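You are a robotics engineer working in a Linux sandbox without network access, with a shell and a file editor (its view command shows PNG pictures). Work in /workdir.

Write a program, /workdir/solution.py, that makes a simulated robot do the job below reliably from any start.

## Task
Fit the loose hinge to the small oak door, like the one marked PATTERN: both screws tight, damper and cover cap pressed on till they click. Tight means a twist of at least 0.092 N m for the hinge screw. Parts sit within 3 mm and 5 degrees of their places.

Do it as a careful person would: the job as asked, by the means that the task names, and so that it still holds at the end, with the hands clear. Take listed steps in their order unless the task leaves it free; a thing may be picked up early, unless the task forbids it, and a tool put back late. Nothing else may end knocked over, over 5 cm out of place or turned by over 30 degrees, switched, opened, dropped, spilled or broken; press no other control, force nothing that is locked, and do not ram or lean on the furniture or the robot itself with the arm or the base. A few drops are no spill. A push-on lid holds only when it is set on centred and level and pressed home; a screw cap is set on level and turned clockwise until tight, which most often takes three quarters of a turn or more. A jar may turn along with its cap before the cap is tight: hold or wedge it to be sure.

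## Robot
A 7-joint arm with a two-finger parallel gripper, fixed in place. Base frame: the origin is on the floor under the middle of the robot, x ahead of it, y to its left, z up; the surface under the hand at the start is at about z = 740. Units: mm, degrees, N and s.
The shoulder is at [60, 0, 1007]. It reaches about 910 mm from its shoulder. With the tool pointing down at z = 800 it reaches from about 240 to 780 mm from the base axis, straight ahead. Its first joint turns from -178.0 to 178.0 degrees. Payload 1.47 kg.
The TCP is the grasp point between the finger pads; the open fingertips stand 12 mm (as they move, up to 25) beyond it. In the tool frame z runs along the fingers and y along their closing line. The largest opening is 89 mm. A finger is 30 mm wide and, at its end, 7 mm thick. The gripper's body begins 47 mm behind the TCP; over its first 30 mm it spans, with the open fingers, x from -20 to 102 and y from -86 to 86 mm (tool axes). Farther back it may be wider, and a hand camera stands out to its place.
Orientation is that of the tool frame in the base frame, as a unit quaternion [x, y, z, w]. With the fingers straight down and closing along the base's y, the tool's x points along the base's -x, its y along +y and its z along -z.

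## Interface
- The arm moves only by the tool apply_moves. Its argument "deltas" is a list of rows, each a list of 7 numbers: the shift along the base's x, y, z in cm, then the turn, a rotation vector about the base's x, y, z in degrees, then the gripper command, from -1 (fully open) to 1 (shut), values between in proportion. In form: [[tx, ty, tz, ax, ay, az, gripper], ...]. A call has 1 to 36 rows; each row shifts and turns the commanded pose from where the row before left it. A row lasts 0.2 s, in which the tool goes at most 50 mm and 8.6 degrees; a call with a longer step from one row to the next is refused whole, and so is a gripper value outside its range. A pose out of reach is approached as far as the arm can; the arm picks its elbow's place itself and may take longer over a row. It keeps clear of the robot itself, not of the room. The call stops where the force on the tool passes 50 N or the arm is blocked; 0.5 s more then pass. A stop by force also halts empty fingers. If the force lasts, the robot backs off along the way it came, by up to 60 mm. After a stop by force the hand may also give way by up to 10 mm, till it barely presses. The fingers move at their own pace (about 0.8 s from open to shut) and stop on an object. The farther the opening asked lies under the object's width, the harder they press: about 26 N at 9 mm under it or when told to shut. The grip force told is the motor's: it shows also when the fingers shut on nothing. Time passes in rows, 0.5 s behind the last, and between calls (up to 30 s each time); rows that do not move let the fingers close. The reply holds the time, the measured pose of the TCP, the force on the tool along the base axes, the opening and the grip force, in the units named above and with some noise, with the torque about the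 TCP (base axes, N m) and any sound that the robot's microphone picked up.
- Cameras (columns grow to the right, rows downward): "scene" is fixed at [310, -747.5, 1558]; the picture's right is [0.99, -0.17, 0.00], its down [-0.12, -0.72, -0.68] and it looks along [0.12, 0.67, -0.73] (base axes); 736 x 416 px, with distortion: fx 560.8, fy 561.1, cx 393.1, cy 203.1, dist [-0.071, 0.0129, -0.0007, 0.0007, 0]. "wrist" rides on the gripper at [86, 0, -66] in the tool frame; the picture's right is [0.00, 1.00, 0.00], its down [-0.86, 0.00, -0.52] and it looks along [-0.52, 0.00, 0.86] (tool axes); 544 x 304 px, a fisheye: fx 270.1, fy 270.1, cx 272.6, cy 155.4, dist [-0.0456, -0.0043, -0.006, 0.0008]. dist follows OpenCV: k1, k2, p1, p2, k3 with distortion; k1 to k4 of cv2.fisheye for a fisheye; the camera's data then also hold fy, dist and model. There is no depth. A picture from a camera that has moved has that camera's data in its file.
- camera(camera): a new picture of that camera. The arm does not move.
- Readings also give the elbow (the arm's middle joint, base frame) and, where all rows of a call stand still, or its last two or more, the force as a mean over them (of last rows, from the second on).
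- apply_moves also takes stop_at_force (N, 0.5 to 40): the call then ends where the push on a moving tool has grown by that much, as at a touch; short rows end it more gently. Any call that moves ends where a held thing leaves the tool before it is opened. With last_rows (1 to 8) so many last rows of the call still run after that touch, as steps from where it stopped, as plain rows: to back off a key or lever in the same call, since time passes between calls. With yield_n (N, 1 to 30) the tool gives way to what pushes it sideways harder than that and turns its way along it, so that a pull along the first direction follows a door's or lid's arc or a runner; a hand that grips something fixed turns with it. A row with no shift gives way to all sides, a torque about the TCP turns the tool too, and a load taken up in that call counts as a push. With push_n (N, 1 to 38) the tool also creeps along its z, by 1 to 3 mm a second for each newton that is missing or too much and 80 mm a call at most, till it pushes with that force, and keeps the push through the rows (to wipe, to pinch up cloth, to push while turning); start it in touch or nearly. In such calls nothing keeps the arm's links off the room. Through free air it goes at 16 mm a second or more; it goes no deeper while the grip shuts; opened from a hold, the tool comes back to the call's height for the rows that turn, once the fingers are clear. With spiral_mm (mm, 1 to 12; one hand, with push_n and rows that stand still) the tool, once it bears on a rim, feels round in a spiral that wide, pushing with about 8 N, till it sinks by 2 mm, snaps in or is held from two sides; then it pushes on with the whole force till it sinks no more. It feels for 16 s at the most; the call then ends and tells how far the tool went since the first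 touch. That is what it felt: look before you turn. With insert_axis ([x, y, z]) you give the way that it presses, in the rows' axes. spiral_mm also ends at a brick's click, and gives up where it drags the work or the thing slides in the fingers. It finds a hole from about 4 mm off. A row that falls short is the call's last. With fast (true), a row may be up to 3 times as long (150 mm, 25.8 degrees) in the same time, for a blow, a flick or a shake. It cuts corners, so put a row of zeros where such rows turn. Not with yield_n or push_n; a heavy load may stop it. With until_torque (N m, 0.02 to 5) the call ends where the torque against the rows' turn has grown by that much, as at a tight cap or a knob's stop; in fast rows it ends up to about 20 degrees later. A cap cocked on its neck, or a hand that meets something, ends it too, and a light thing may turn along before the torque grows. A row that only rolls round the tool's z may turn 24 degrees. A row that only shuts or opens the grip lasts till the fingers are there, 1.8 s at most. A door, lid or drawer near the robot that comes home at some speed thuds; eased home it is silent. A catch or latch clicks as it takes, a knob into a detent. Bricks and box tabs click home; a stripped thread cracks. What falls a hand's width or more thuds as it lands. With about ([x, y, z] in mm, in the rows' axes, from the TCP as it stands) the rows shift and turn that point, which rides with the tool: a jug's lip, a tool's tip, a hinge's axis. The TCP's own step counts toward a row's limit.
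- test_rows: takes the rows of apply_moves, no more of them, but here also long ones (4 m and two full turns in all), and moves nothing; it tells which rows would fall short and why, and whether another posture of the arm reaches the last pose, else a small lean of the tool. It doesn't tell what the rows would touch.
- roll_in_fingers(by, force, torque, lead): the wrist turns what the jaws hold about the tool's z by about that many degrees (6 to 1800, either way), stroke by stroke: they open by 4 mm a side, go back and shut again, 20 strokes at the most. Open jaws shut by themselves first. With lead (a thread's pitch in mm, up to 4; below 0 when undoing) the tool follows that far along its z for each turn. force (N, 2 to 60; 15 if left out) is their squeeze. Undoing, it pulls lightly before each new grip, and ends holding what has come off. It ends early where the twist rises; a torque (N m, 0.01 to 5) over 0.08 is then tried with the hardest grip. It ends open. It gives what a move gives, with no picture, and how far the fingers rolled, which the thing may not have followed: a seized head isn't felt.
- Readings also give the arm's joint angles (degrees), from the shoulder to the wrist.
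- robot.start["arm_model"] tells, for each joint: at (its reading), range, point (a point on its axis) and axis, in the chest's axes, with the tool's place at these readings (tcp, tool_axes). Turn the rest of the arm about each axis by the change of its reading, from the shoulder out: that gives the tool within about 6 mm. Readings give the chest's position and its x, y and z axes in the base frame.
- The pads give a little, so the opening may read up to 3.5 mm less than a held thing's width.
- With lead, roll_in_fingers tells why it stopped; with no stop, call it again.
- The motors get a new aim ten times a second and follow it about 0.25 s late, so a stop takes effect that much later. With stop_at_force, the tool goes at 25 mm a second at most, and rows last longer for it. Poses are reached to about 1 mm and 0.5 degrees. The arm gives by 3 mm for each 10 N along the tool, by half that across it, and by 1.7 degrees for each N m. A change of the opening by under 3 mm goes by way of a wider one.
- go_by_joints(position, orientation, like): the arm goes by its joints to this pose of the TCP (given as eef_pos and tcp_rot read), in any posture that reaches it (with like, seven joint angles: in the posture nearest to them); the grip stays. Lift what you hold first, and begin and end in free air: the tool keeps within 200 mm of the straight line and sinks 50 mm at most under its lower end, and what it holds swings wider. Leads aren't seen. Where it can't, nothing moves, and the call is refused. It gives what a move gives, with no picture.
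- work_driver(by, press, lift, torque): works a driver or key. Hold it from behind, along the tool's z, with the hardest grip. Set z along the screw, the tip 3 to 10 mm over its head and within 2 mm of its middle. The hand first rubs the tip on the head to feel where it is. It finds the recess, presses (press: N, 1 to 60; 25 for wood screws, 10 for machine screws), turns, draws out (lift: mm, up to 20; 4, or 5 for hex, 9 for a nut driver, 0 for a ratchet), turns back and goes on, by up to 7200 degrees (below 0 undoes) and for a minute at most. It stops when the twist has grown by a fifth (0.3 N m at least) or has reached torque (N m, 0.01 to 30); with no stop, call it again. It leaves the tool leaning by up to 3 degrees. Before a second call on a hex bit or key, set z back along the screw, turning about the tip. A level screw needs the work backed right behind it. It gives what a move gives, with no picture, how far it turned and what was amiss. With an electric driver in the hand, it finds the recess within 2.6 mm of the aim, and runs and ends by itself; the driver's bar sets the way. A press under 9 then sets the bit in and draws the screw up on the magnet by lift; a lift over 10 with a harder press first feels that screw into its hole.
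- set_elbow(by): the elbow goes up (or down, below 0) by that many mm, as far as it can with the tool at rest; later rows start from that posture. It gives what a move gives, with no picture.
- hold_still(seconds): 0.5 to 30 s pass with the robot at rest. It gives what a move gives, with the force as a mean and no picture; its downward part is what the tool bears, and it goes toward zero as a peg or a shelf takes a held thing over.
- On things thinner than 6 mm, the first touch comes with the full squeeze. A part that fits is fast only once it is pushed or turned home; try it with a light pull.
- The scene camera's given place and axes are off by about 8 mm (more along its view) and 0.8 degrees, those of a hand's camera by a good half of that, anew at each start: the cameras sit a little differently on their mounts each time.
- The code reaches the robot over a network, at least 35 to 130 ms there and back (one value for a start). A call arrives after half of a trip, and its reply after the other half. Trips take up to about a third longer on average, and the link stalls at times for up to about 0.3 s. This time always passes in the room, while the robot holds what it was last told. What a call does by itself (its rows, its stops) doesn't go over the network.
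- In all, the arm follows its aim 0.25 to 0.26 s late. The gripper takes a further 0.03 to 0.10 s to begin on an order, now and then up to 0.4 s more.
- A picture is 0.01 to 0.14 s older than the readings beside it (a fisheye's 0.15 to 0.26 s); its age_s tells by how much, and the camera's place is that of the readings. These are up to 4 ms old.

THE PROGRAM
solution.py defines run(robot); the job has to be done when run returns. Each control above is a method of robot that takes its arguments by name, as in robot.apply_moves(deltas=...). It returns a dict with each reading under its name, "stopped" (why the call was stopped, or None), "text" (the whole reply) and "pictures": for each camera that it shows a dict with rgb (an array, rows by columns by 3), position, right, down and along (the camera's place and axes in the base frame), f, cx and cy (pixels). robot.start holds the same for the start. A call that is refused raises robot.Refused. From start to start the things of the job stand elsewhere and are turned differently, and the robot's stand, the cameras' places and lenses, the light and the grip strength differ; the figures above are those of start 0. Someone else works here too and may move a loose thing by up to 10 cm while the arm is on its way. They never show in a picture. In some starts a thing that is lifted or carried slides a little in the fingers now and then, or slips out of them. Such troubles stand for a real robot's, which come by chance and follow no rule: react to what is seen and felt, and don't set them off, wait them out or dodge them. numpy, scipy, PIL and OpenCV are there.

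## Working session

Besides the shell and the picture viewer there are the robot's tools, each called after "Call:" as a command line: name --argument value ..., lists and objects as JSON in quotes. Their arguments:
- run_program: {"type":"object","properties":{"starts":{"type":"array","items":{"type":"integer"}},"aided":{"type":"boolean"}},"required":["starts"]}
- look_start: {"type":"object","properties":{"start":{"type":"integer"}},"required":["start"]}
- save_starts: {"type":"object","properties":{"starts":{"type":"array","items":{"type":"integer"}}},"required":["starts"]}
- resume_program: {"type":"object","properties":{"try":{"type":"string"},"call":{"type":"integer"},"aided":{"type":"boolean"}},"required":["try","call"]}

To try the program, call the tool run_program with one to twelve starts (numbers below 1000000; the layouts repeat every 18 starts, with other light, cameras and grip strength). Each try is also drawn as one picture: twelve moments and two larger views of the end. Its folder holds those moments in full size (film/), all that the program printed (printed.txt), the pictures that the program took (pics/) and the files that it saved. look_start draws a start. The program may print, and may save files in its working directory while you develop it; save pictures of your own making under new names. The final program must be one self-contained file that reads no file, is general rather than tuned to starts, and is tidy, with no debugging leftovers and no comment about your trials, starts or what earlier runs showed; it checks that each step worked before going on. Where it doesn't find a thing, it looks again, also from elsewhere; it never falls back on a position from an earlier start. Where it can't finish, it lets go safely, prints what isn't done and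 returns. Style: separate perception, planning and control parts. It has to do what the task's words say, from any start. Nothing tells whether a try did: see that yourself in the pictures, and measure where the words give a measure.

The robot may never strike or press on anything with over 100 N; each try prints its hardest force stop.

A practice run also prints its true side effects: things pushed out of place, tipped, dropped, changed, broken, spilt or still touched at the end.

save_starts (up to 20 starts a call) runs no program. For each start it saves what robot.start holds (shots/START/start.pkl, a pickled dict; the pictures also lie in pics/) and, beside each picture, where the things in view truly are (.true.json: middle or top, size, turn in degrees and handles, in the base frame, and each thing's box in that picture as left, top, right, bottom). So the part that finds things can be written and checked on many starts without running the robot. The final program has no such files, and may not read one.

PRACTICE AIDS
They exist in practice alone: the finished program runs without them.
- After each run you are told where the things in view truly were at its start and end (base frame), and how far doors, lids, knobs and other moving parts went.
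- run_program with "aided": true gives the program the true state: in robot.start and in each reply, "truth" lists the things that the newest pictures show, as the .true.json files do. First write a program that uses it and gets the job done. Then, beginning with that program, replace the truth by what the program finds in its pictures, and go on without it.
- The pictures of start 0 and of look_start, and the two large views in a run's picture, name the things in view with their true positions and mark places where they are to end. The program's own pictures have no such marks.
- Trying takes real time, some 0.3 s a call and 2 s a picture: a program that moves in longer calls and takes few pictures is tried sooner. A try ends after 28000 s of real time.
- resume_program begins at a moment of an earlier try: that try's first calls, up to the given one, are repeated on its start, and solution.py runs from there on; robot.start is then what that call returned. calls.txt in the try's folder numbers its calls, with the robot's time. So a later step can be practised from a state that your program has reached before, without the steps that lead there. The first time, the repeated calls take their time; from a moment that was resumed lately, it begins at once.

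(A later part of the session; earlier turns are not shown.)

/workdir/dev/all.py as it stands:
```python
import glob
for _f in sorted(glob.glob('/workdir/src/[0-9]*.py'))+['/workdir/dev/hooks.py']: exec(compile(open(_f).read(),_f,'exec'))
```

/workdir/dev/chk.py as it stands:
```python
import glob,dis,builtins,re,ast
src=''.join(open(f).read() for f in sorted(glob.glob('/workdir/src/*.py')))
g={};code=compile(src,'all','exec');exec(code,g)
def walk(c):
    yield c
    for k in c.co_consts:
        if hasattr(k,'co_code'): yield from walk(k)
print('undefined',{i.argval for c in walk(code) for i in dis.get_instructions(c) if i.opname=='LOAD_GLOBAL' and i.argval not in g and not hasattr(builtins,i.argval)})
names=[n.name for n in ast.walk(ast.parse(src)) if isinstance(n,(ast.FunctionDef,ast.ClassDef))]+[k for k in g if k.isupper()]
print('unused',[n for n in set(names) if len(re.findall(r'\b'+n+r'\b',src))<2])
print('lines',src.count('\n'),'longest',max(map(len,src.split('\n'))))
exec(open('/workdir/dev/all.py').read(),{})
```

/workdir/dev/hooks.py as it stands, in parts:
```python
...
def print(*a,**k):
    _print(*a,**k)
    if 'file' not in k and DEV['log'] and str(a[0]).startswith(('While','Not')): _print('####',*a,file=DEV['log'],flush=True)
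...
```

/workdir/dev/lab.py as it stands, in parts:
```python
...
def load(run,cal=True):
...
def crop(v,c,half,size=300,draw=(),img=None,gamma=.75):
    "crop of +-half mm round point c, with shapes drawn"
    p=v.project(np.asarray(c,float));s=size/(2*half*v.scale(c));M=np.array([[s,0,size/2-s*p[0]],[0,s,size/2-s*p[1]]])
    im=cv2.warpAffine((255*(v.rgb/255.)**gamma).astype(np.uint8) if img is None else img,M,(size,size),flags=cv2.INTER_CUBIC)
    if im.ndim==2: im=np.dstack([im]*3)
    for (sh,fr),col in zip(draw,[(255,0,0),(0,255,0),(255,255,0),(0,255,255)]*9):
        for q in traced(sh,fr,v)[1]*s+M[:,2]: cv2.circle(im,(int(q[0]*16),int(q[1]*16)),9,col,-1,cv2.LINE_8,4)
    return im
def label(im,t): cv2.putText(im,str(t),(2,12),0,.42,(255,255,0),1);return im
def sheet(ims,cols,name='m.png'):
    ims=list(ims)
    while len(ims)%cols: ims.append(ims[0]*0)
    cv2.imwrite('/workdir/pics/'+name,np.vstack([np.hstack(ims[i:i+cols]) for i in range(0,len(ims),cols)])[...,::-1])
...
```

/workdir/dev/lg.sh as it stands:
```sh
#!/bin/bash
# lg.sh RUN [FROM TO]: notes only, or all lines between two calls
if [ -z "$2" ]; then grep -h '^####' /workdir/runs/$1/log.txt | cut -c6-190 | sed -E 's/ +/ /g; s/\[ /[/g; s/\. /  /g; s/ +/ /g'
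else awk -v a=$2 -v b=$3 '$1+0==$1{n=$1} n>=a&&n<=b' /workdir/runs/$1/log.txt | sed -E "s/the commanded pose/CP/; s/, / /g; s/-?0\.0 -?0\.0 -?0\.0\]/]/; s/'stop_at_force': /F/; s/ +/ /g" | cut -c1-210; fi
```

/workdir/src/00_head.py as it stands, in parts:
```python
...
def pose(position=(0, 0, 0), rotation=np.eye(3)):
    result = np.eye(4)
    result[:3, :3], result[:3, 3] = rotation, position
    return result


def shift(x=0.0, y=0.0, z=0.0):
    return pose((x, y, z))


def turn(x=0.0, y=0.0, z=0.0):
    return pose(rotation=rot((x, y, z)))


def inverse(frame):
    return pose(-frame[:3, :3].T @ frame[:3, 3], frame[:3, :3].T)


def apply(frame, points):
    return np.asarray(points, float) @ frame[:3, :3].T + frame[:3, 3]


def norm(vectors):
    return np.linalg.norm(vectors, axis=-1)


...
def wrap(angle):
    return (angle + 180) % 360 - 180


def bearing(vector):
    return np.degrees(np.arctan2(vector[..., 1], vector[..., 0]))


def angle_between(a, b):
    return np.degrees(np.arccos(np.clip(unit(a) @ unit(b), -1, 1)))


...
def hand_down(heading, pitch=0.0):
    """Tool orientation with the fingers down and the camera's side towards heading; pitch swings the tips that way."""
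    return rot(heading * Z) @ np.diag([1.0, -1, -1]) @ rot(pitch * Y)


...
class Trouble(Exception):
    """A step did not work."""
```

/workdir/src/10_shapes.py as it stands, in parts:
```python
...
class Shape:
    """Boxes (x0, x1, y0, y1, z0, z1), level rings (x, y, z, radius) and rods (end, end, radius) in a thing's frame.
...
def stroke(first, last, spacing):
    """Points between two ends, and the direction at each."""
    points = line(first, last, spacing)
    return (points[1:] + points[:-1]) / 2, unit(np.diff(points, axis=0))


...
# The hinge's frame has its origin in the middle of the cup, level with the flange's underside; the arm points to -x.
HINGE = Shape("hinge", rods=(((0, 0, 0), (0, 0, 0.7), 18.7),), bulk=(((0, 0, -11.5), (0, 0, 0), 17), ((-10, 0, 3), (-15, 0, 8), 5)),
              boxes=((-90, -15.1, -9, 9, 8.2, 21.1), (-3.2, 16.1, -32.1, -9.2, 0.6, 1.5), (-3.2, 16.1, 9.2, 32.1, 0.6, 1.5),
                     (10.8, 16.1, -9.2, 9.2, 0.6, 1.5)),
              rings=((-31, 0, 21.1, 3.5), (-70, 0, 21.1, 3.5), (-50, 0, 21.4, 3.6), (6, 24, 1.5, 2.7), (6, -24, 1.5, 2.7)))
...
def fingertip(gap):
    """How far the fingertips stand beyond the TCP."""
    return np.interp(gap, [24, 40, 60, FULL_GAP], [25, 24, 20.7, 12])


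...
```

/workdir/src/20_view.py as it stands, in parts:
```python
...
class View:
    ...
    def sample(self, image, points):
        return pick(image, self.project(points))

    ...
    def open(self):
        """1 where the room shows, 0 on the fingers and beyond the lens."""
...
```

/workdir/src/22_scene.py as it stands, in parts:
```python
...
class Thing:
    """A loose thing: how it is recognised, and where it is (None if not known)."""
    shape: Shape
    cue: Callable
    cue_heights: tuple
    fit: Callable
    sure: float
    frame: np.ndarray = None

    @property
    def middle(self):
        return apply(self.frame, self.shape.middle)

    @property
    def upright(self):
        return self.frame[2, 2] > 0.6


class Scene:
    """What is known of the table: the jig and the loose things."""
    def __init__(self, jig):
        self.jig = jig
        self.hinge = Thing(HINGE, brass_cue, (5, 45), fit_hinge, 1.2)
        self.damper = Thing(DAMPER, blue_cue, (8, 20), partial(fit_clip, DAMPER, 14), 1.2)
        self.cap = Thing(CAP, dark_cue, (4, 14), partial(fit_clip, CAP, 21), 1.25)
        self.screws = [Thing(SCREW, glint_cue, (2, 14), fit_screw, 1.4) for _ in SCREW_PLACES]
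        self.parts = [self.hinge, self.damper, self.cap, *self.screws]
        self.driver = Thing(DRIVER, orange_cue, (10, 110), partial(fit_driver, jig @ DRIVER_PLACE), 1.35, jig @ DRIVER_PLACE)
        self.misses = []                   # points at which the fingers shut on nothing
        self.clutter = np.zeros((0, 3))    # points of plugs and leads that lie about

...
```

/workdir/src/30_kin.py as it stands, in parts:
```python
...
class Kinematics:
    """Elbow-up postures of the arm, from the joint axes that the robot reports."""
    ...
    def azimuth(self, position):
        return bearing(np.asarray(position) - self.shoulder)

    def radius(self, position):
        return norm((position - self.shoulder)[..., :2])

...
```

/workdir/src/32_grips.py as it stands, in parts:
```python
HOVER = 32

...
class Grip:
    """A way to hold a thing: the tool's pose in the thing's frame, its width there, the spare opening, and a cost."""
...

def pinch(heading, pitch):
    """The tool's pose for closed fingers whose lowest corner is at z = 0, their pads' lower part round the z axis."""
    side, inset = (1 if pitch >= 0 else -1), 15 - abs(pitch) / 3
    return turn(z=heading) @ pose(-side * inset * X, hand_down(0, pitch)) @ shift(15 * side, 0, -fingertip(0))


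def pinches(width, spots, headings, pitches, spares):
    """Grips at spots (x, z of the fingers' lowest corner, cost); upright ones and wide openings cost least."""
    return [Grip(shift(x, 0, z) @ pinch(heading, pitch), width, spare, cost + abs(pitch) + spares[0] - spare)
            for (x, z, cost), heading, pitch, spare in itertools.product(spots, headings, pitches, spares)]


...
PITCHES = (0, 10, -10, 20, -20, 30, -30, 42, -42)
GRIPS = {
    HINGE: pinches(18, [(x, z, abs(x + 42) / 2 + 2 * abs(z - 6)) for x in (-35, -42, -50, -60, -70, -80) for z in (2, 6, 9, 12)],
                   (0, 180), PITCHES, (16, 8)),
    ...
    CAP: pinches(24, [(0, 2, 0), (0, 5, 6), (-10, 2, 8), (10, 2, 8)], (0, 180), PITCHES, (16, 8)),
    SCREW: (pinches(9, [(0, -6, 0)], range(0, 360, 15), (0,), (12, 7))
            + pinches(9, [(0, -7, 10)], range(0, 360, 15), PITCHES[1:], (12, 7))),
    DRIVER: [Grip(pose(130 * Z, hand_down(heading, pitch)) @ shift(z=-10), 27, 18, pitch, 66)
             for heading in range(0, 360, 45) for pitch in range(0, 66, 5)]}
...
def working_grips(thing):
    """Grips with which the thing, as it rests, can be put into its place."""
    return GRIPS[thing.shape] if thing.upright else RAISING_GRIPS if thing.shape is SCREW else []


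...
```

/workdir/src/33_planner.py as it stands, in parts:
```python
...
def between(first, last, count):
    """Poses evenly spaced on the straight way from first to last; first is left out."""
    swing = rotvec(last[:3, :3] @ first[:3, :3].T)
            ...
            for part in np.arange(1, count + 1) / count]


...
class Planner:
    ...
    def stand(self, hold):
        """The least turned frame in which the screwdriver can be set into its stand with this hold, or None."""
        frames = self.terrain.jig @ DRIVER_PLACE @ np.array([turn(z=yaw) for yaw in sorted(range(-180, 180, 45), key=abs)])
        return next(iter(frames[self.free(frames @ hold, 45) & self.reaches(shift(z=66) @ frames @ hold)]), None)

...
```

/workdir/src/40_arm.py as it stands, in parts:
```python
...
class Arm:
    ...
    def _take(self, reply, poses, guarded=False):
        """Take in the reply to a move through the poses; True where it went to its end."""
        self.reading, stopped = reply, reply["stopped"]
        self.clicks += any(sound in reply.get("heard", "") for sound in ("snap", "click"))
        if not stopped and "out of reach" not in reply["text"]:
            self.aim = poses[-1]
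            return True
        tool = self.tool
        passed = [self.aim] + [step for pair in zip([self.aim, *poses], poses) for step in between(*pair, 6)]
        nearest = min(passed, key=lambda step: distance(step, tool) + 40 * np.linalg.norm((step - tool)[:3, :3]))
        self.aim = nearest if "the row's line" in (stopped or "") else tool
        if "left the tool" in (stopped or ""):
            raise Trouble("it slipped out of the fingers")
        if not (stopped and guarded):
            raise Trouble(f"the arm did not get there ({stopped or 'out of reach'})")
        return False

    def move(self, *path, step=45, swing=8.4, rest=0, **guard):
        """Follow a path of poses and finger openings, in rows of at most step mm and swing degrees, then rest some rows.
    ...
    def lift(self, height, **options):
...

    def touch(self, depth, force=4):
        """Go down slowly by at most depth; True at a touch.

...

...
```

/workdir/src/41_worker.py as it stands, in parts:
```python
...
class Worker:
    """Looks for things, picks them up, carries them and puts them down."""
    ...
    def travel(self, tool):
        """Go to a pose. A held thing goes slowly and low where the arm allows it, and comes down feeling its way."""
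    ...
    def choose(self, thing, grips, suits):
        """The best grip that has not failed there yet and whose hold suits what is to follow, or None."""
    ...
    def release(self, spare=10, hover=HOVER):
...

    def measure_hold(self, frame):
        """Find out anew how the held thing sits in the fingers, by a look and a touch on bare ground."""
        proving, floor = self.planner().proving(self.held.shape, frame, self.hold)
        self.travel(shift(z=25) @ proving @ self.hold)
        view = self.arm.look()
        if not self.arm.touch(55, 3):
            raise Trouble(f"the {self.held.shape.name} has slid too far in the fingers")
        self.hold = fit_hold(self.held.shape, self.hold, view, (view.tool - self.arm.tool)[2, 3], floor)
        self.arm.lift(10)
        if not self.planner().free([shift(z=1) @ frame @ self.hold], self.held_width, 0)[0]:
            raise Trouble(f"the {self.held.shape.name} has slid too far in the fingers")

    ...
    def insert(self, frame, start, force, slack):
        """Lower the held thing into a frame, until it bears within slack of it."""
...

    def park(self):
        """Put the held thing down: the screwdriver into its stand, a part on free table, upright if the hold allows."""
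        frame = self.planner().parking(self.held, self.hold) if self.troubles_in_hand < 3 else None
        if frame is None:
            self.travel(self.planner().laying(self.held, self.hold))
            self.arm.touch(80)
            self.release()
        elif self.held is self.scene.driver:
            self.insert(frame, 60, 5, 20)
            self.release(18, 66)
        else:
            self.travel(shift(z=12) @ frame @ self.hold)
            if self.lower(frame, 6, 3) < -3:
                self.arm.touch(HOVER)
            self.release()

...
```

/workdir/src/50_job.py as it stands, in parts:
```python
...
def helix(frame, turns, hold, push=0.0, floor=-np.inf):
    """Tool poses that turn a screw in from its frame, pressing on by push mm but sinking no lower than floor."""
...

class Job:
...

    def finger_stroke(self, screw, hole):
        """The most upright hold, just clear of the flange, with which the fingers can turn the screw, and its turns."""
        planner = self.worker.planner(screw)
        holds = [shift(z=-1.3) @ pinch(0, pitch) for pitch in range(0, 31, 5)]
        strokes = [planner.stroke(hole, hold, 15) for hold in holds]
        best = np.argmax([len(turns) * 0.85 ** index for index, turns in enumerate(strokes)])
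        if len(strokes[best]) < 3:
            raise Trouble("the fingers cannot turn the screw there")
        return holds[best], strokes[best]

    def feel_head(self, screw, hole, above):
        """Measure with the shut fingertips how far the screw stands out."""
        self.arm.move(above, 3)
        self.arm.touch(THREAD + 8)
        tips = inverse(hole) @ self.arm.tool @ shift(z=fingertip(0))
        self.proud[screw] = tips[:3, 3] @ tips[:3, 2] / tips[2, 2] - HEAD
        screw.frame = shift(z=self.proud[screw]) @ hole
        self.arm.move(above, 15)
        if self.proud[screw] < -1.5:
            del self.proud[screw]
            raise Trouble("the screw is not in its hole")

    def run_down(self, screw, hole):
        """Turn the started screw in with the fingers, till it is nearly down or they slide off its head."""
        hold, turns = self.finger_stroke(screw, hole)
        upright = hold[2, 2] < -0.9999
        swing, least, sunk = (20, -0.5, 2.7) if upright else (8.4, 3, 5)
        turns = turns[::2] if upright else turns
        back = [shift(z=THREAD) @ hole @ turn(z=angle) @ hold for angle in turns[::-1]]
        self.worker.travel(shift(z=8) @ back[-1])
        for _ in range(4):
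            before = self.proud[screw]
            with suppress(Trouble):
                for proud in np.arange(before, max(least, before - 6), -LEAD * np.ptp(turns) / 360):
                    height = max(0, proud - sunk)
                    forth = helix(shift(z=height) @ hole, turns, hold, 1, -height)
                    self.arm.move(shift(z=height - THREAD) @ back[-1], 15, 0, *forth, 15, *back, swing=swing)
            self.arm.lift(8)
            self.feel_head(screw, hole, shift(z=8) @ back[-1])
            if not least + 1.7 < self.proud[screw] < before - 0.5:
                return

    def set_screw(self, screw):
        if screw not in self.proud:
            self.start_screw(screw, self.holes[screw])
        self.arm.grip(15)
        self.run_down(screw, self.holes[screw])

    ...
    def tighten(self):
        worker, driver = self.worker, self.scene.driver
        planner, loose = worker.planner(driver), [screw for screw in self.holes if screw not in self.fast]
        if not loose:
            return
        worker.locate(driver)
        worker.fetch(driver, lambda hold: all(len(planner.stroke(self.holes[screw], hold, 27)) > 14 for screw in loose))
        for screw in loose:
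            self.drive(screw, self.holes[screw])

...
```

```bash
cd /workdir && dev/lg.sh 032_start1 | sed -n '/== tighten/,/== measure/p' | cut -c1-160; dev/lg.sh 032_start1 246 262 | sed -E 's/ q \[[-0-9 ]*\]//' | cut -c1-150; cat > /tmp/a.py <<'E'
exec(open('dev/lab.py').read())
L=Shape('l',boxes=((-18,-4,-7,7,0,13),),spacing=1)
V,jig=load('runs/029_start4')
ims=[]
P=jig@PATTERN_PLACE
for v in V:
    if v.p['call'] in(65,): ims.append(label(crop(v,apply(P,(-10,0,8)),28,400,[(L,P)]),v.p['call']))
V,jig=load('runs/032_start17')
P=jig@HINGE_PLACE
c=apply(P,(-10,0,8))
vs=[v for v in V if v.p['call']>70 and v.sample(v.open,c)>.5 and norm(v.eye-c)<200]
for v in vs[:7]: ims.append(label(crop(v,c,28,400,[(L,P)]),v.p['call']))
sheet(ims,4)
E
python3 /tmp/a.py
```

```text
[215] == tighten the screws clock 495.5 real 557
[231] examine screwdriver at [36 -130 93.] 1.61 [22.4 -0.7 -0.3] mid [34.7 -130 93 ] true [35.1 -130 93.1] yaw 0 tilt 1
[231] grip screwdriver (array([-2.4, 2.4, 139.4, -45 , -20 , -0 ]), 27, 18, 20)
[237] shows screwdriver True 0.71 mid [34.7 -130 93 ] true [35.1 -130 93.1] yaw 0 tilt 1
While trying to tighten the screws: the arm did not get there (stopped in row 12: the force on the tool passed its limit at 56 N (the readings are from after th
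[246] shows screwdriver False 0.16 mid [40.9 -123.5 177.2] true [40.7 -122.9 147.1] yaw 1 tilt 2
While trying to tighten the screws: the screwdriver has slid too far in the fingers.
[255] shows screwdriver False -0.02 mid [35.6 -127.7 158.9] true [91.6 -152.6 152.1] yaw 12 tilt 56
While trying to tighten the screws: the screwdriver has slid too far in the fingers.
While trying to tighten the screws: it slipped out of the fingers.
[275] examine screwdriver at [-178 -10 5.] none true [-93.6 102 38.1] yaw 101 tilt 109
[287] cands screwdriver 1.67 [-95 102 39.] 1.59 [-95 102 39.] 0.70 [-135 178 52.] 0.49 [-109 89 56.]
[296] examine screwdriver at [-95 101 39.] 1.20 [11.5 70.9 180 ] mid [-95.1 101.1 38.9] true [-93.6 102 38.1] yaw 101 tilt 109
[305] examine screwdriver at [-95 101 39.] 1.30 [11.1 70.6 180 ] mid [-95.5 101.5 39 ] true [-93.6 102 38.1] yaw 101 tilt 109
[335] cands screwdriver 1.13 [-95 101 39.] 1.10 [-95 101 39.] 1.09 [-95 101 39.] 1.03 [-95 101 39.]
[344] examine screwdriver at [-95 101 39.] 1.28 [11.3 70.8 180 ] mid [-95.3 101.3 39.1] true [-93.6 102 38.1] yaw 101 tilt 109
[353] examine screwdriver at [-95 101 39.] 1.30 [11.2 70.6 -180 ] mid [-95.3 101.2 39.2] true [-93.6 102 38.1] yaw 101 tilt 109
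[362] examine screwdriver at [-95 101 39.] 1.26 [11 70.7 180 ] mid [-95.4 101.4 39.2] true [-93.6 102 38.1] yaw 101 tilt 109
[371] examine screwdriver at [-95 101 39.] 1.29 [11.2 70.6 -180 ] mid [-95.2 101.1 39.5] true [-93.6 102 38.1] yaw 101 tilt 109
[401] cands screwdriver 1.22 [-95 101 39.] 1.17 [-95 101 39.] 1.14 [-95 101 39.] 1.08 [-95 101 39.]
[410] examine screwdriver at [-95 101 39.] 1.20 [11.5 70.8 180 ] mid [-95.1 101.1 38.8] true [-93.6 102 38.1] yaw 101 tilt 109
[419] examine screwdriver at [-95 101 39.] 1.18 [11.5 70.8 -180 ] mid [-95.1 101 38.6] true [-93.6 102 38.1] yaw 101 tilt 109
[428] examine screwdriver at [-95 101 39.] 1.29 [11.2 70.7 180 ] mid [-95.5 101.4 38.8] true [-93.6 102 38.1] yaw 101 tilt 109
[437] examine screwdriver at [-95 101 39.] 1.19 [11.5 70.8 180 ] mid [-95 101.1 38.9] true [-93.6 102 38.1] yaw 101 tilt 109
[437] grip screwdriver None
[437] grip screwdriver (array([-16.6, -0 , 137.8, 180 , 40 , -0 ]), 27, 18, -88)
[442] shows screwdriver True 0.93 mid [-95.3 101.2 39.2] true [-93.6 102 38.1] yaw 101 tilt 109
[449] shows screwdriver True 0.78 mid [37.3 -128.3 161.4] true [37.9 -128.5 160.1] yaw -74 tilt 0
[451] lower screwdriver 2.0 [0.5 -0.42] 
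[467] examine screwdriver at [36 -130 95.] 1.56 [38.5 0 0.1] mid [35.7 -130.2 93 ] true [36.5 -130 93.1] yaw -74 tilt 0
[467] grip screwdriver (array([0 , 3.4, 139.4, -90 , -20 , 0 ]), 27, 18, 20)
[473] shows screwdriver True 0.68 mid [35.7 -130.2 93 ] true [36.5 -130 93.1] yaw -74 tilt 0
[479] shows screwdriver True 0.50 mid [5.3 23.8 134.6] true [5.4 24.2 135.1] yaw 0 tilt 0
[481] lower screwdriver 0.7 [0.15 -0.25] 
[483] tight
[486] shows screwdriver True 0.45 mid [6.6 -24 135.3] true [6.8 -23.9 135.1] yaw -4 tilt 0
[488] lower screwdriver 1.2 [-0.02 -0.49] 
[492] lower screwdriver 7.1 [-0.95 0.81] 
[494] lower screwdriver 3.8 [0.25 -0.73] 
[496] tight
[496] == put the screwdriver back clock 1053.1 real 1177
[499] shows screwdriver True 0.78 mid [35.5 -129.8 160 ] true [35.1 -130 156.1] yaw -45 tilt 0
[501] lower screwdriver 51.9 [-0.41 -0.51] 
[503] lower screwdriver 51.9 [0.6 0.47] 
[506] lower screwdriver 52.0 [0.28 -0.05] 
[509] lower screwdriver 51.9 [-0.27 -0.89] 
[512] lower screwdriver 4.0 [0.07 -0.55] 
[530] examine screwdriver at [36 -129 97.] 1.63 [22.6 -1 1.3] mid [35 -131.5 93 ] true [35.1 -131.4 93.1] yaw -45 tilt 2
[531] == measure the fixed hinge clock 1102.2 real 1211
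247 536.8 apply 15 [-177.9 136.8 -18.6 ] -> [4.1 97.3 189.0] hd -22 F [0.9 -0.2 -2.1] Mz 0.01 gap 28.8 
248 537.6 apply 1 [0.0 0.0 0.0 ] -> [4.9 97.5 188.9] hd -22 F [0.0 -0.08 -0.48] Mz 0.04 gap 28.8 
250 544.2 apply 30 [0.9 -1.8 -52.1 -0.7 -0.4 -0.2] {F3} -> [4.7 95.6 138.4] hd -22 F [0.7 -0.6 0.9] Mz 0.01 gap 27.3 
#### While trying to tighten the screws: the screwdriver has slid too far in the fingers.
251 545.4 apply 3 [0.0 0.0 0.0 ] -> [4.7 95.5 138.5] hd -22 F [0.46 0.52 -0.3] Mz -0.02 gap 27.3 
252 546.4 apply 2 [0.0 0.0 15.0 ] -> [4.2 95.4 153.5] hd -22 F [-0.2 0.6 0.1] Mz 0.01 gap 27.3 
253 550.6 apply 17 [177.9 -136.8 58.6 ] -> [32.7 -127.1 211.1] hd -23 F [0.7 0.0 -0.8] Mz -0.01 gap 27.3 
254 551.4 apply 1 [0.0 0.0 0.0 ] -> [32.7 -126.9 211.2] hd -23 F [0.33 -0.14 -0.58] Mz -0.04 gap 27.3 
#### [255] shows screwdriver False -0.02 mid [ 35.6 -127.7 158.9] true [ 91.6 -152.6 152.1] yaw 12 tilt 56
256 555.2 apply 15 [-177.9 136.8 -18.6 ] -> [3.6 95.5 193.1] hd -22 F [0.1 0.8 0.3] Mz -0.02 gap 27.3 
257 556.1 apply 1 [0.0 0.0 0.0 ] -> [3.9 95.5 192.9] hd -22 F [-0.14 0.23 -1.03] Mz -0.02 gap 27.3 
259 562.5 apply 29 [0.5 -0.8 -54.1 -0.1 -0.2 -0.1] {F3} -> [4.0 95.0 139.5] hd -22 F [0.1 -0.2 -0.8] Mz 0.03 gap 27.3 
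#### While trying to tighten the screws: the screwdriver has slid too far in the fingers.
260 563.7 apply 3 [0.0 0.0 0.0 ] -> [4.1 95.1 139.8] hd -22 F [-0.12 -0.21 -0.79] Mz -0.03 gap 27.3 
261 564.7 apply 2 [0.0 0.0 15.0 ] -> [4.2 94.2 155.2] hd -22 F [0.5 -0.3 -0.8] Mz -0.02 gap 27.3 
262 569.3 apply 20 [-6.8 -234.3 -4.3 -9.7 38.4 -16.6] -> [-156.5 -26.1 130.4] hd -36 F [0.5 -1.5 0.0] Mz -0.03 gap 0.0 ['heard: thud' 'stopped in row 
#### While trying to tighten the screws: it slipped out of the fingers.
```

View /workdir/pics/m.png

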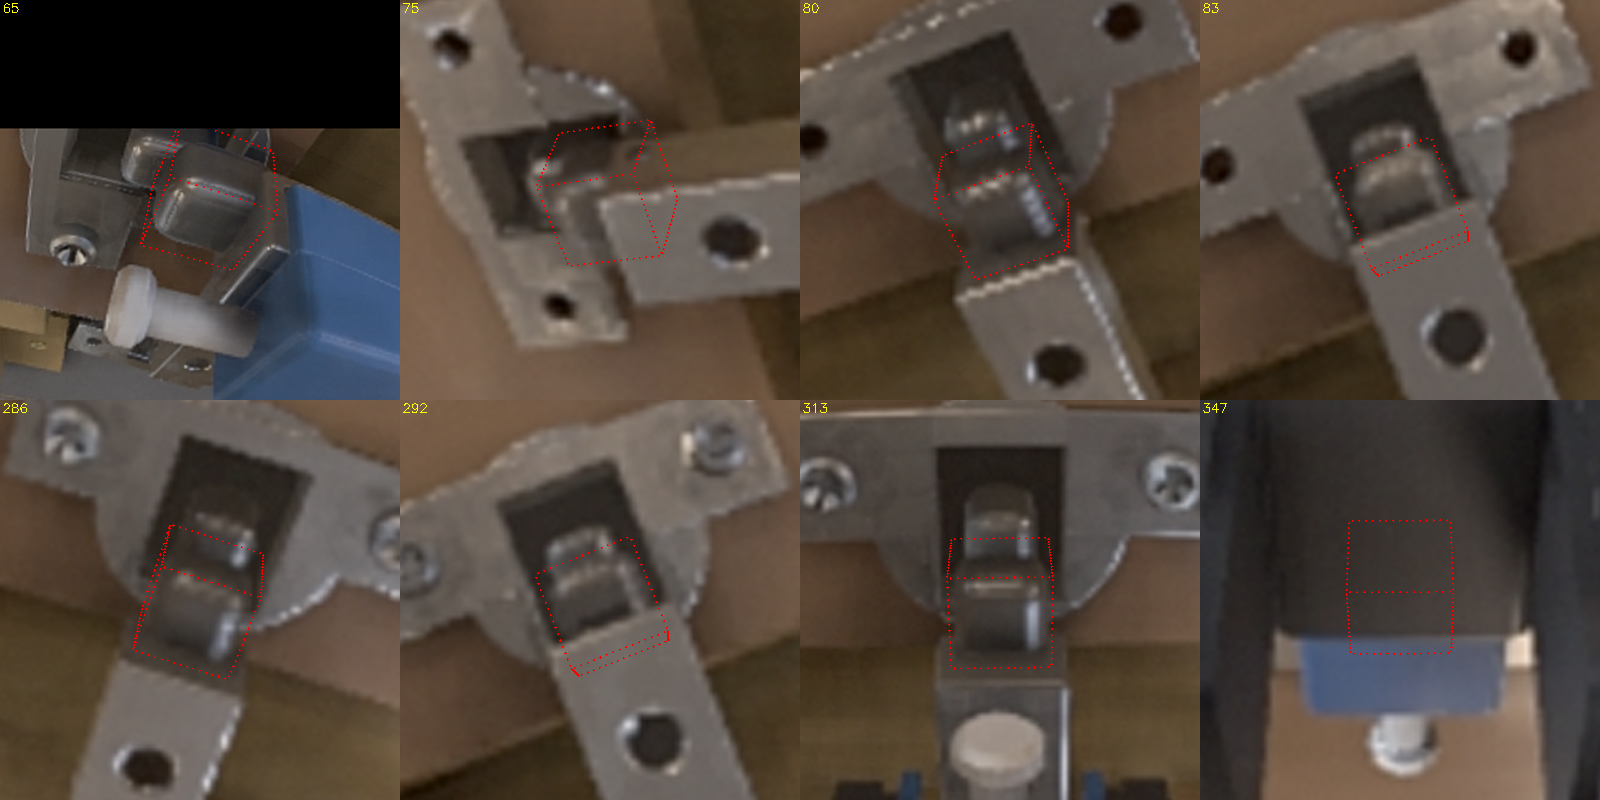

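```bash
cd /workdir && cat > /tmp/e.py <<'E'
import sys;sys.path.insert(0,'dev');from ed import *
sub('10','''rods=(((0, 0, 0), (0, 0, 0.7), 18.7),), bulk=(((0, 0, -11.5), (0, 0, 0), 17), ((-10, 0, 3), (-15, 0, 8), 5)),
''','''rods=(((0, 0, 0), (0, 0, 0.7), 18.7),),
              bulk=(((0, 0, -11.5), (0, 0, 0), 17), ((-4, -2, 8.8), (-15, -2, 8.8), 4), ((-4, 2, 8.8), (-15, 2, 8.8), 4)),
''')
between('32','def pinch(','def pinches','''def pinch(heading, pitch, inset=15):
    """The tool's pose for closed fingers whose lowest corner is at z = 0 and at most inset from the z axis."""
    side, inset = (1 if pitch >= 0 else -1), (min(inset, 15 - abs(pitch) / 3) if pitch else inset)
    return turn(z=heading) @ pose(-side * inset * X, hand_down(0, pitch)) @ shift(15 * side, 0, -fingertip(0))


''')
sub('32','''    SCREW: (pinches(9, [(0, -6, 0)], range(0, 360, 15), (0,), (12, 7))
            + pinches(9, [(0, -7, 10)], range(0, 360, 15), PITCHES[1:], (12, 7))),''','''    SCREW: [Grip(shift(z=-6.5) @ pinch(heading, pitch, inset), 9, spare, abs(pitch) + 10 * bool(pitch) + inset / 4 - spare)
            for heading in range(0, 360, 15) for pitch in PITCHES for inset in SCREW_INSETS[:1 if pitch else 2] for spare in (12, 7)],''')
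sub('32','''GRIPS = {
    HINGE''','''SCREW_INSETS = (9, 21)   # off the middle of the pads, so that their corners clear the hinge's link as they turn
GRIPS = {
    HINGE''')
between('50','    def finger_stroke','    def feel_head','''    def finger_stroke(self, screw, hole):
        """The most upright hold, clear of the flange, with which the fingers can turn the screw, and its turns."""
        planner = self.worker.planner(screw)
        choices = [(0, inset) for inset in SCREW_INSETS] + [(pitch, SCREW_INSETS[0]) for pitch in range(5, 31, 5)]
        holds = [shift(z=-0.5) @ pinch(0, *choice) for choice in choices]
        strokes = [planner.stroke(hole, hold, 15)[:19] for hold in holds]
        best = np.argmax([len(turns) * 0.97 ** pitch for turns, (pitch, _) in zip(strokes, choices)])
        if len(strokes[best]) < 3:
            raise Trouble("the fingers cannot turn the screw there")
        return holds[best], strokes[best]

''')
between('50','    def run_down','    def set_screw','''    def run_down(self, screw, hole):
        """Turn the started screw in with the fingers, as long as they get a good hold of its head."""
        hold, turns = self.finger_stroke(screw, hole)
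        upright = hold[2, 2] < -0.9999
        swing, least, sunk = (20, 2, 3.5) if upright else (8.4, 3.5, 5.8)
        turns = turns[::2] if upright else turns
        above = shift(z=THREAD + 8) @ hole @ turn(z=turns[0]) @ hold
        self.worker.travel(above)
        for _ in range(4):
            before = self.proud[screw]
            with suppress(Slip):
                for proud in np.arange(before, max(least, before - 6), -LEAD * np.ptp(turns) / 360):
                    height = max(0, proud - sunk)
                    back = [shift(z=height + 1) @ hole @ turn(z=angle) @ hold for angle in turns[::-1]]
                    forth = helix(shift(z=height) @ hole, turns, hold, 1, -height)
                    self.arm.move(shift(z=-1) @ back[-1], 0, *forth, 15, *back, step=4, swing=swing)
            self.arm.lift(8)
            self.feel_head(screw, hole, above)
            if not least + 1 < self.proud[screw] < before - 0.5:
                return

''')
sub('00','''    """A step did not work."""
''','''    """A step did not work."""


class Slip(Trouble):
    """What the fingers held has left them."""
''')
sub('40','raise Trouble("it slipped out','raise Slip("it slipped out')
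sub('41','if not self.arm.touch(55, 3):','if not any(self.arm.touch(55, 3) for _ in range(2)):')
sub('41','''    @property
    def held_frame''','''    def draw_out(self):
        """Lift the screwdriver from its stand, and feel sideways that its tip is free; if not, let it down again."""
        top = shift(z=DRIVER_HOVER - 12) @ self.arm.aim
        self.arm.move(top, step=21)
        if not self.arm.move(top @ shift(y=14), step=3, stop_at_force=3):
            self.arm.move(top)
            self.arm.touch(DRIVER_HOVER + 4, 5)
            self.release(18, DRIVER_HOVER)
            raise Trouble("the screwdriver slid back into its stand")

    @property
    def held_frame''')
sub('41','self.release(18, 66)','self.release(18, DRIVER_HOVER)')
sub('32','HOVER = 32','HOVER, DRIVER_HOVER = 32, 66')
sub('32','pitch, 66)','pitch, DRIVER_HOVER)')
sub('33','shift(z=66)','shift(z=DRIVER_HOVER)')
sub('50','''        for screw in loose:
            self.drive''','''        worker.draw_out()
        for screw in loose:
            self.drive''')
sub('22','1.35, jig','1.15, jig')
E
python3 /tmp/e.py; python3 dev/chk.py; cat > /tmp/a.py <<'E'
exec(open('dev/lab.py').read())
import types
for s in range(18):
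    d=sorted(glob.glob('runs/029_start%d'%s)+glob.glob('runs/032_start%d'%s))[-1]
    st=pickle.load(open(sorted(glob.glob(d+'/state_*'),key=lambda f:int(f.split('_')[-1][:-4]))[1],'rb'))
    kin=Kinematics(pickle.load(open('shots/%d/start.pkl'%s,'rb')))
    sc=Scene(st['jig'])
    for t,f in zip(sc.parts,st['frames']): t.frame=f
    w=Worker.__new__(Worker);w.kinematics=kin;w.scene=sc;w.held=None;w.arm=None;w.failed_picks=[];j=Job(w);o=[]
    for sw,h in j.holes.items():
        hold,turns=j.finger_stroke(sw,h);pl=w.planner(sw);mouth=shift(z=10)@h
        g=w.choose(sw,working_grips(sw),lambda hold:len(pl.stroke(mouth,hold,18))>5)
        o.append('fingers p%.0f x%.0f %3.0f | start %s raise %s'%(angle_between(hold[:3,2],-Z),hold[0,3],np.ptp(turns),g and (round(angle_between(g.hold[:3,2],-Z)),round(inverse(g.hold)[0,3]),np.ptp(pl.stroke(mouth,g.hold,18)).item()),len(pl.stroke(mouth,RAISING_GRIPS[0].hold,18))))
    print(s,'az %.0f r %.0f'%(wrap(kin.azimuth(h[:3,3])-bearing(h[:3,0])),kin.radius(h[:3,3])),*o,sep=' || ')
E
python3 /tmp/a.py
```

```text
undefined set()
unused []
lines 1782 longest 137
0 || az -32 r 652 || fingers p0 x6 135 | start (0, -6, 120.0) raise 16 || fingers p0 x6 120 | start (0, -6, 82.5) raise 3
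1 || az -26 r 689 || fingers p0 x6 135 | start (0, 6, 90.00000000000001) raise 12 || fingers p0 x6 120 | start (0, -6, 120.0) raise 5
2 || az 0 r 550 || fingers p0 x6 135 | start (0, -6, 120.0) raise 23 || fingers p0 x6 120 | start (0, -6, 75.0) raise 8
3 || az -57 r 760 || fingers p0 x-6  75 | start (0, 6, 37.5) raise 8 || fingers p15 x-1  68 | start (20, -5, 82.5) raise 0
4 || az -36 r 680 || fingers p0 x6 135 | start (0, -6, 120.0) raise 13 || fingers p0 x6 120 | start (0, -6, 75.0) raise 5
5 || az -19 r 652 || fingers p0 x6 135 | start (0, -6, 90.0) raise 14 || fingers p0 x6 120 | start (0, -6, 82.5) raise 5
6 || az 27 r 560 || fingers p0 x6 135 | start (0, -6, 120.0) raise 22 || fingers p0 x-6 135 | start None raise 9
7 || az -17 r 522 || fingers p0 x6 135 | start (0, -6, 120.0) raise 21 || fingers p0 x6 120 | start (0, -6, 75.0) raise 8
8 || az -29 r 698 || fingers p0 x6 135 | start (0, -6, 120.0) raise 11 || fingers p0 x6 120 | start None raise 5
9 || az -29 r 626 || fingers p0 x6 135 | start (0, -6, 120.0) raise 20 || fingers p0 x6 120 | start (0, -6, 75.0) raise 5
10 || az -22 r 538 || fingers p0 x6 135 | start (20, -12, 150.0) raise 21 || fingers p0 x6 112 | start (20, 5, 52.5) raise 8
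11 || az -28 r 627 || fingers p0 x6 135 | start (0, -6, 120.0) raise 20 || fingers p0 x6 112 | start (0, -6, 45.0) raise 5
12 || az -17 r 522 || fingers p0 x6 135 | start (20, 5, 67.5) raise 21 || fingers p0 x6 120 | start (0, -6, 75.0) raise 8
13 || az -32 r 652 || fingers p0 x6 135 | start (0, -6, 120.0) raise 16 || fingers p0 x6 120 | start (0, -6, 82.5) raise 3
14 || az -31 r 663 || fingers p0 x6 135 | start (0, 6, 90.0) raise 14 || fingers p0 x6 112 | start (0, -6, 45.0) raise 3
15 || az -68 r 709 || fingers p0 x6 135 | start (0, -6, 105.0) raise 12 || fingers p0 x6 120 | start (0, -6, 75.0) raise 1
16 || az -6 r 503 || fingers p0 x6 135 | start (0, -6, 90.0) raise 23 || fingers p0 x6 112 | start (0, -6, 75.0) raise 7
17 || az -22 r 539 || fingers p0 x6 135 | start (0, 6, 82.5) raise 21 || fingers p0 x6 120 | start (0, -6, 75.0) raise 8
```

Call:
run_program --starts '[3,5,1]' --aided true

```text
start 3: the program ran to its end; ended at 894 s after 407 calls; force stops 0; side effects: none; picture: runs/033_start3/film.png
truly, at the start (base frame, mm): loose cup hinge middle [435.0, 267.0, 751.0], turned -104.0 degrees; hinge screw middle [642.0, 261.0, 748.0], turned -17.0 degrees; hinge screw middle [723.0, 194.0, 748.0], turned -67.0 degrees; clip-on damper middle [266.0, 617.0, 750.0], turned -149.0 degrees; hinge cover cap middle [566.0, 266.0, 746.0], turned 137.0 degrees
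truly, at the end (base frame, mm): loose cup hinge middle [676.0, 368.0, 776.0], turned 2.0 degrees; hinge screw middle [651.0, 411.0, 768.0], turned -86.0 degrees; clip-on damper middle [676.0, 382.0, 795.0], turned 2.0 degrees; hinge cover cap middle [677.0, 335.0, 791.0], turned -178.0 degrees
The hinge is fitted.

start 5: the program ran to its end; ended at 866 s after 453 calls; force stops 0; side effects: none; picture: runs/033_start5/film.png
truly, at the start (base frame, mm): loose cup hinge middle [382.0, 490.0, 754.0], turned 46.0 degrees; hinge screw middle [693.0, 41.0, 748.0], turned 160.0 degrees; hinge screw middle [696.0, 85.0, 748.0], turned -101.0 degrees; clip-on damper middle [531.0, 180.0, 750.0], turned 17.0 degrees; hinge cover cap middle [428.0, 266.0, 746.0], turned -159.0 degrees; orange cross screwdriver middle [738.0, 236.0, 833.0], turned 45.0 degrees
truly, at the end (base frame, mm): loose cup hinge middle [596.0, 277.0, 776.0], turned -45.0 degrees; hinge screw middle [643.0, 291.0, 768.0], turned 117.0 degrees; hinge screw middle [609.0, 325.0, 768.0], turned -63.0 degrees; clip-on damper middle [606.0, 287.0, 795.0], turned -46.0 degrees; hinge cover cap middle [572.0, 254.0, 791.0], turned -45.0 degrees; orange cross screwdriver middle [739.0, 237.0, 833.0], turned 45.0 degrees
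While trying to press the cover cap on: it slipped out of the fingers.
The hinge is fitted.

start 1: the program ran to its end; ended at 3064 s after 2195 calls; force stops 0; side effects: none; picture: runs/033_start1/film.png
truly, at the start (base frame, mm): loose cup hinge middle [502.0, 500.0, 762.0], turned -85.0 degrees; hinge screw middle [614.0, 143.0, 748.0], turned -26.0 degrees; hinge screw middle [696.0, 10.0, 748.0], turned -110.0 degrees; clip-on damper middle [523.0, 163.0, 750.0], turned 126.0 degrees; hinge cover cap middle [413.0, 383.0, 746.0], turned -48.0 degrees
truly, at the end (base frame, mm): loose cup hinge middle [667.0, 207.0, 776.0], turned -45.0 degrees; hinge screw middle [680.0, 254.0, 768.0], turned 163.0 degrees; hinge screw middle [714.0, 220.0, 768.0], turned -141.0 degrees; clip-on damper middle [676.0, 216.0, 795.0], turned -45.0 degrees; hinge cover cap middle [643.0, 183.0, 791.0], turned -45.0 degrees
While trying to seat the hinge: it slipped out of the fingers.
While trying to seat the hinge: the hinge is no longer where it was.
While trying to seat the hinge: the hinge cannot be gripped where it is.
While trying to seat the hinge: the hinge cannot be gripped where it is.
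While trying to seat the hinge: the hinge is no longer where it was.
While trying to seat the hinge: the hinge is no longer where it was.
While trying to seat the hinge: the hinge is no longer where it was.
While trying to press the damper on: the damper is no longer where it was.
The hinge is fitted.
```

```bash
cd /workdir; for s in 3 5 1; do echo "-- $s"; dev/lg.sh 033_start$s | grep -v "examine\|shows\|cands" | cut -c1-110 | awk '{printf "%s ; ", $0}' | sed -E 's/\(array//g; s/ real [0-9]+//g'; echo; done
```

```text
-- 3
[48] == seat the hinge clock 81.1 ; [57] grip hinge ([-42., 0., 31., 0., 0., -0.]), 18, 16, 0) ; [69] lower hinge 8.2 [0.53 0.12]  ; [71] lower hinge -0.4 [0.75 0.26]  ; [85] == set the first screw clock 138.1 ; [96] grip screw ([-5.2, -3 , 18.5, 30 , 0 , -0 ]), 9, 12, -7) ; [109] lower screw 0.6 [-0.33 0.24]  ; [112] bites True ; [115] finger pitch 0 stroke 75 ; [137] proud 4.1 ; [146] proud 2.5 ; [146] == set the second screw clock 288.8 ; [157] grip screw ([-2.7, -0.7, 22.1, 15 , -20 , -0 ]), 9, 12, 20) ; [170] lower screw 2.9 [-0.47 -0.19]  ; [172] lower screw 3.2 [-0.15 -0.5 ]  ; [175] lower screw 3.0 [0.15 -0.19]  ; [178] lower screw 2.8 [0.49 -0.76]  ; [181] lower screw 0.6 [-0.08 0.02]  ; [184] bites True ; [187] finger pitch 15 stroke 75 ; [209] proud 4.5 ; [216] proud 3.2 ; [216] == tighten the screws clock 497.0 ; [227] grip screwdriver ([0 , 7.1, 137.1, -90 , -45 , 0 ]), 27, 18, 45) ; [243] lower screwdriver 3.4 [1.09 -0.71]  ; [247] lower screwdriver 2.7 [1.04 -1.09]  ; [251] lower screwdriver 3.8 [0.37 -0.4 ]  ; [255] lower screwdriver 2.2 [0.67 -0.58]  ; [259] lower screwdriver 1.8 [0.41 -0.62]  ; [263] lower screwdriver 1.6 [0.76 -0.66]  ; [265] tight ; [271] lower screwdriver 4.1 [0.85 -0.58]  ; [275] lower screwdriver 4.9 [0.67 -0.51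]  ; [279] lower screwdriver 3.9 [0.73 -0.72]  ; [283] lower screwdriver 3.7 [0.73 -0.91]  ; [287] lower screwdriver 4.5 [0.4 -0.98]  ; [291] lower screwdriver 6.5 [-0.77 0.3 ]  ; [295] lower screwdriver 5.3 [0.29 -0.69]  ; [299] lower screwdriver 3.3 [0.65 -0.92]  ; [303] lower screwdriver 6.1 [0.18 1.01]  ; [305] tight ; [305] == put the screwdriver back clock 741.2 ; [310] lower screwdriver 2.9 [-0.08 0.5 ]  ; [325] == measure the fixed hinge clock 769.7 ; [335] == press the damper on clock 780.6 ; [344] grip damper ([-1.2, 0 , 30.2, 180 , 10 , 0 ]), 24, 16, 10) ; [356] lower damper 0.0 [0.33 0.55] snap ; [367] == press the cover cap on clock 837.1 ; [378] grip cover cap ([0., 0., 27., 0., 0., -0.]), 24, 16, 0) ; [393] lower cover cap 0.2 [0.52 0.48] snap ; [404] == withdraw clock 887.3 ; [407] ; 
-- 5
[46] == seat the hinge clock 70.6 ; [57] grip hinge ([-42., 0., 31., 0., 0., -0.]), 18, 16, 0) ; [69] lower hinge 5.9 [0.42 -0.21]  ; [71] lower hinge 6.2 [0.39 -0.25]  ; [74] lower hinge 3.9 [0.17 -0.31]  ; [77] lower hinge 3.7 [-0.44 0.52]  ; [80] lower hinge 3.5 [-0.58 -0.47]  ; [84] hold hinge change [-0.6 -0 -10.1 -0 5 0 ] mid [-29.9 -2.8 64.8] true [-30.7 -2.6 63.9] yaw -90 tilt 4 ; [88] lower hinge 1.5 [-0.33 -0.13]  ; [103] == set the first screw clock 166.7 ; [114] grip screw ([6 , 0 , 18.5, 0 , 0 , -0 ]), 9, 12, -10) ; [127] lower screw 0.8 [0.54 0.02]  ; [130] bites True ; [133] finger pitch 0 stroke 135 ; [148] proud 3.3 ; [154] proud 1.8 ; [154] == set the second screw clock 294.4 ; [166] grip screw ([6 , 0 , 18.5, 0 , 0 , -0 ]), 9, 12, -10) ; [179] lower screw 0.6 [0.03 -0.18]  ; [182] bites True ; [185] finger pitch 0 stroke 120 ; [201] proud 3.6 ; [208] proud 2.1 ; [208] == tighten the screws clock 427.4 ; [220] grip screwdriver ([-1.2, 1.2, 139.8, -45 ,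 -10 , -0 ]), 27, 18, 10) ; [236] lower screwdriver 10.4 [-0.14 0.21]  ; [238] lower screwdriver 10.0 [-0.56 0.13]  ; [240] lower screwdriver 10.2 [-0.31 0.01]  ; [242] lower screwdriver 10.4 [-0.47 1.17]  ; [244] lower screwdriver 10.3 [-1.17 -0.61]  ; [248] hold screwdriver change [0.1 -0.2 -7.3 0 0 -0 ] mid [7.7 92.2 136.5] true [7.5 92.1 136.9] yaw 53 tilt 0 ; [252] lower screwdriver 2.9 [-0.35 -0 ]  ; [256] lower screwdriver 1.7 [-0.24 0.05]  ; [260] lower screwdriver 1.0 [-0.14 0.04]  ; [264] lower screwdriver 0.6 [0.1 0.14]  ; [268] lower screwdriver 0.1 [-0.71 0.12]  ; [272] lower screwdriver -0.4 [-0.25 -0.01]  ; [274] tight ; [279] lower screwdriver 2.6 [-0.16 -0.22]  ; [283] lower screwdriver 1.7 [0.07 -0.83]  ; [287] lower screwdriver 1.1 [0.23 -0.61]  ; [291] lower screwdriver 3.5 [-0.04 -0.7 ]  ; [295] lower screwdriver 5.3 [0.49 -0.63]  ; [299] lower screwdriver 4.9 [-0 -0.45]  ; [301] tight ; [301] == put the screwdriver back clock 655.0 ; [306] lower screwdriver 4.8 [-0.08 -1.16]  ; [321] == measure the fixed hinge clock 683.9 ; [333] == press the damper on clock 697.8 ; [342] grip damper ([0., 0., 28., 0., 0., -0.]), 24, 16, 0) ; [354] lower damper -0.1 [-0.54 0.37] snap ; [365] == press the cover cap on clock 742.9 ; [374] grip cover cap ([0., 0., 27., 0., 0., -0.]), 24, 16, 0) ; While trying to press the cover cap on: it slipped out of the fingers. ; [422] grip cover cap ([0., 0., 27., 180., 0., 0.]), 24, 16, 0) ; [438] lower cover cap 1.6 [-1 0.25] snap ; [450] == withdraw clock 859.4 ; [453] ; 
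-- 1
[45] == seat the hinge clock 79.6 ; [54] grip hinge ([-42., 0., 34., 0., 0., -0.]), 18, 16, 6) ; While trying to seat the hinge: it slipped out of the fingers. ; [254] grip hinge ([-51.2, 0 , 36.2, 180 , 10 , 0 ]), 18, 16, 20) ; While trying to seat the hinge: the hinge is no longer where it was. ; [640] grip hinge None ; [640] grip hinge None ; [640] grip hinge None ; While trying to seat the hinge: the hinge cannot be gripped where it is. ; [842] grip hinge None ; [842] grip hinge None ; [842] grip hinge None ; While trying to seat the hinge: the hinge cannot be gripped where it is. ; [1028] grip hinge None ; [1028] grip hinge None ; [1028] grip hinge ([-42 , 5.8, 33.4, 180 , 0 , 12 ]), 18, 16, 24) ; While trying to seat the hinge: the hinge is no longer where it was. ; [1405] grip hinge ([-51.2, 0 , 36.2, 180 , 10 , 0 ]), 18, 16, 20) ; While trying to seat the hinge: the hinge is no longer where it was. ; [1787] grip hinge ([-51.2, 0 , 36.2, 180 , 10 , 0 ]), 18, 16, 20) ; While trying to seat the hinge: the hinge is no longer where it was. ; [1833] grip hinge ([-42., 0., 31., 0., 0., -0.]), 18, 16, 0) ; [1845] lower hinge 0.1 [0.52 0.65]  ; [1858] == set the first screw clock 2406.8 ; [1867] grip screw ([-5.2, -3 , 18.5, 30 , 0 , -0 ]), 9, 12, -7) ; [1881] lower screw 0.6 [-0.51 0.59]  ; [1884] bites True ; [1887] finger pitch 0 stroke 135 ; [1902] proud 3.7 ; [1909] proud 1.5 ; [1909] == set the second screw clock 2534.7 ; [1921] grip screw ([6 , 0 , 18.5, 0 , 0 , -0 ]), 9, 12, -10) ; [1933] lower screw 0.7 [0.49 -0.2 ]  ; [1936] bites True ; [1939] finger pitch 0 stroke 120 ; [1955] proud 3.4 ; [1962] proud 1.7 ; [1962] == tighten the screws clock 2664.4 ; [1978] grip screwdriver ([-2.4, 2.4, 139.4, -45 , -20 , -0 ]), 27, 18, 20) ; [1994] lower screwdriver 2.9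 [-0.06 -0.5 ]  ; [1998] lower screwdriver 1.7 [0.33 -1.11]  ; [2002] lower screwdriver 1.2 [0.71 -0.41]  ; [2006] lower screwdriver 1.1 [0.76 -0.56]  ; [2010] lower screwdriver 0.0 [0.08 -0.43]  ; [2014] lower screwdriver -0.3 [0.01 -0.46]  ; [2016] tight ; [2021] lower screwdriver 3.3 [0.38 -0.58]  ; [2025] lower screwdriver 2.0 [0.22 -1.09]  ; [2029] lower screwdriver 4.7 [-0.28 0.76]  ; [2033] lower screwdriver 2.2 [0.49 -0.88]  ; [2037] lower screwdriver 0.7 [0.45 -0.75]  ; [2041] lower screwdriver 1.4 [0.52 -0.69]  ; [2043] tight ; [2043] == put the screwdriver back clock 2861.3 ; [2048] lower screwdriver 0.1 [0.45 0.36]  ; [2067] == measure the fixed hinge clock 2891.2 ; [2077] == press the damper on clock 2903.7 ; [2086] grip damper ([0., 0., 28., 180., 0., 0.]), 24, 16, 0) ; While trying to press the damper on: the damper is no longer where it was. ; [2132] grip damper ([0., 0., 28., 180., 0., 0.]), 24, 16, 0) ; [2144] lower damper 0.2 [1.09 0.35] snap ; [2155] == press the cover cap on clock 3007.1 ; [2166] grip cover cap ([0., 0., 27., 0., 0., -0.]), 24, 16, 0) ; [2181] lower cover cap -0.2 [0.93 0.06] snap ; [2192] == withdraw clock 3057.9 ; [2195] ; 
```

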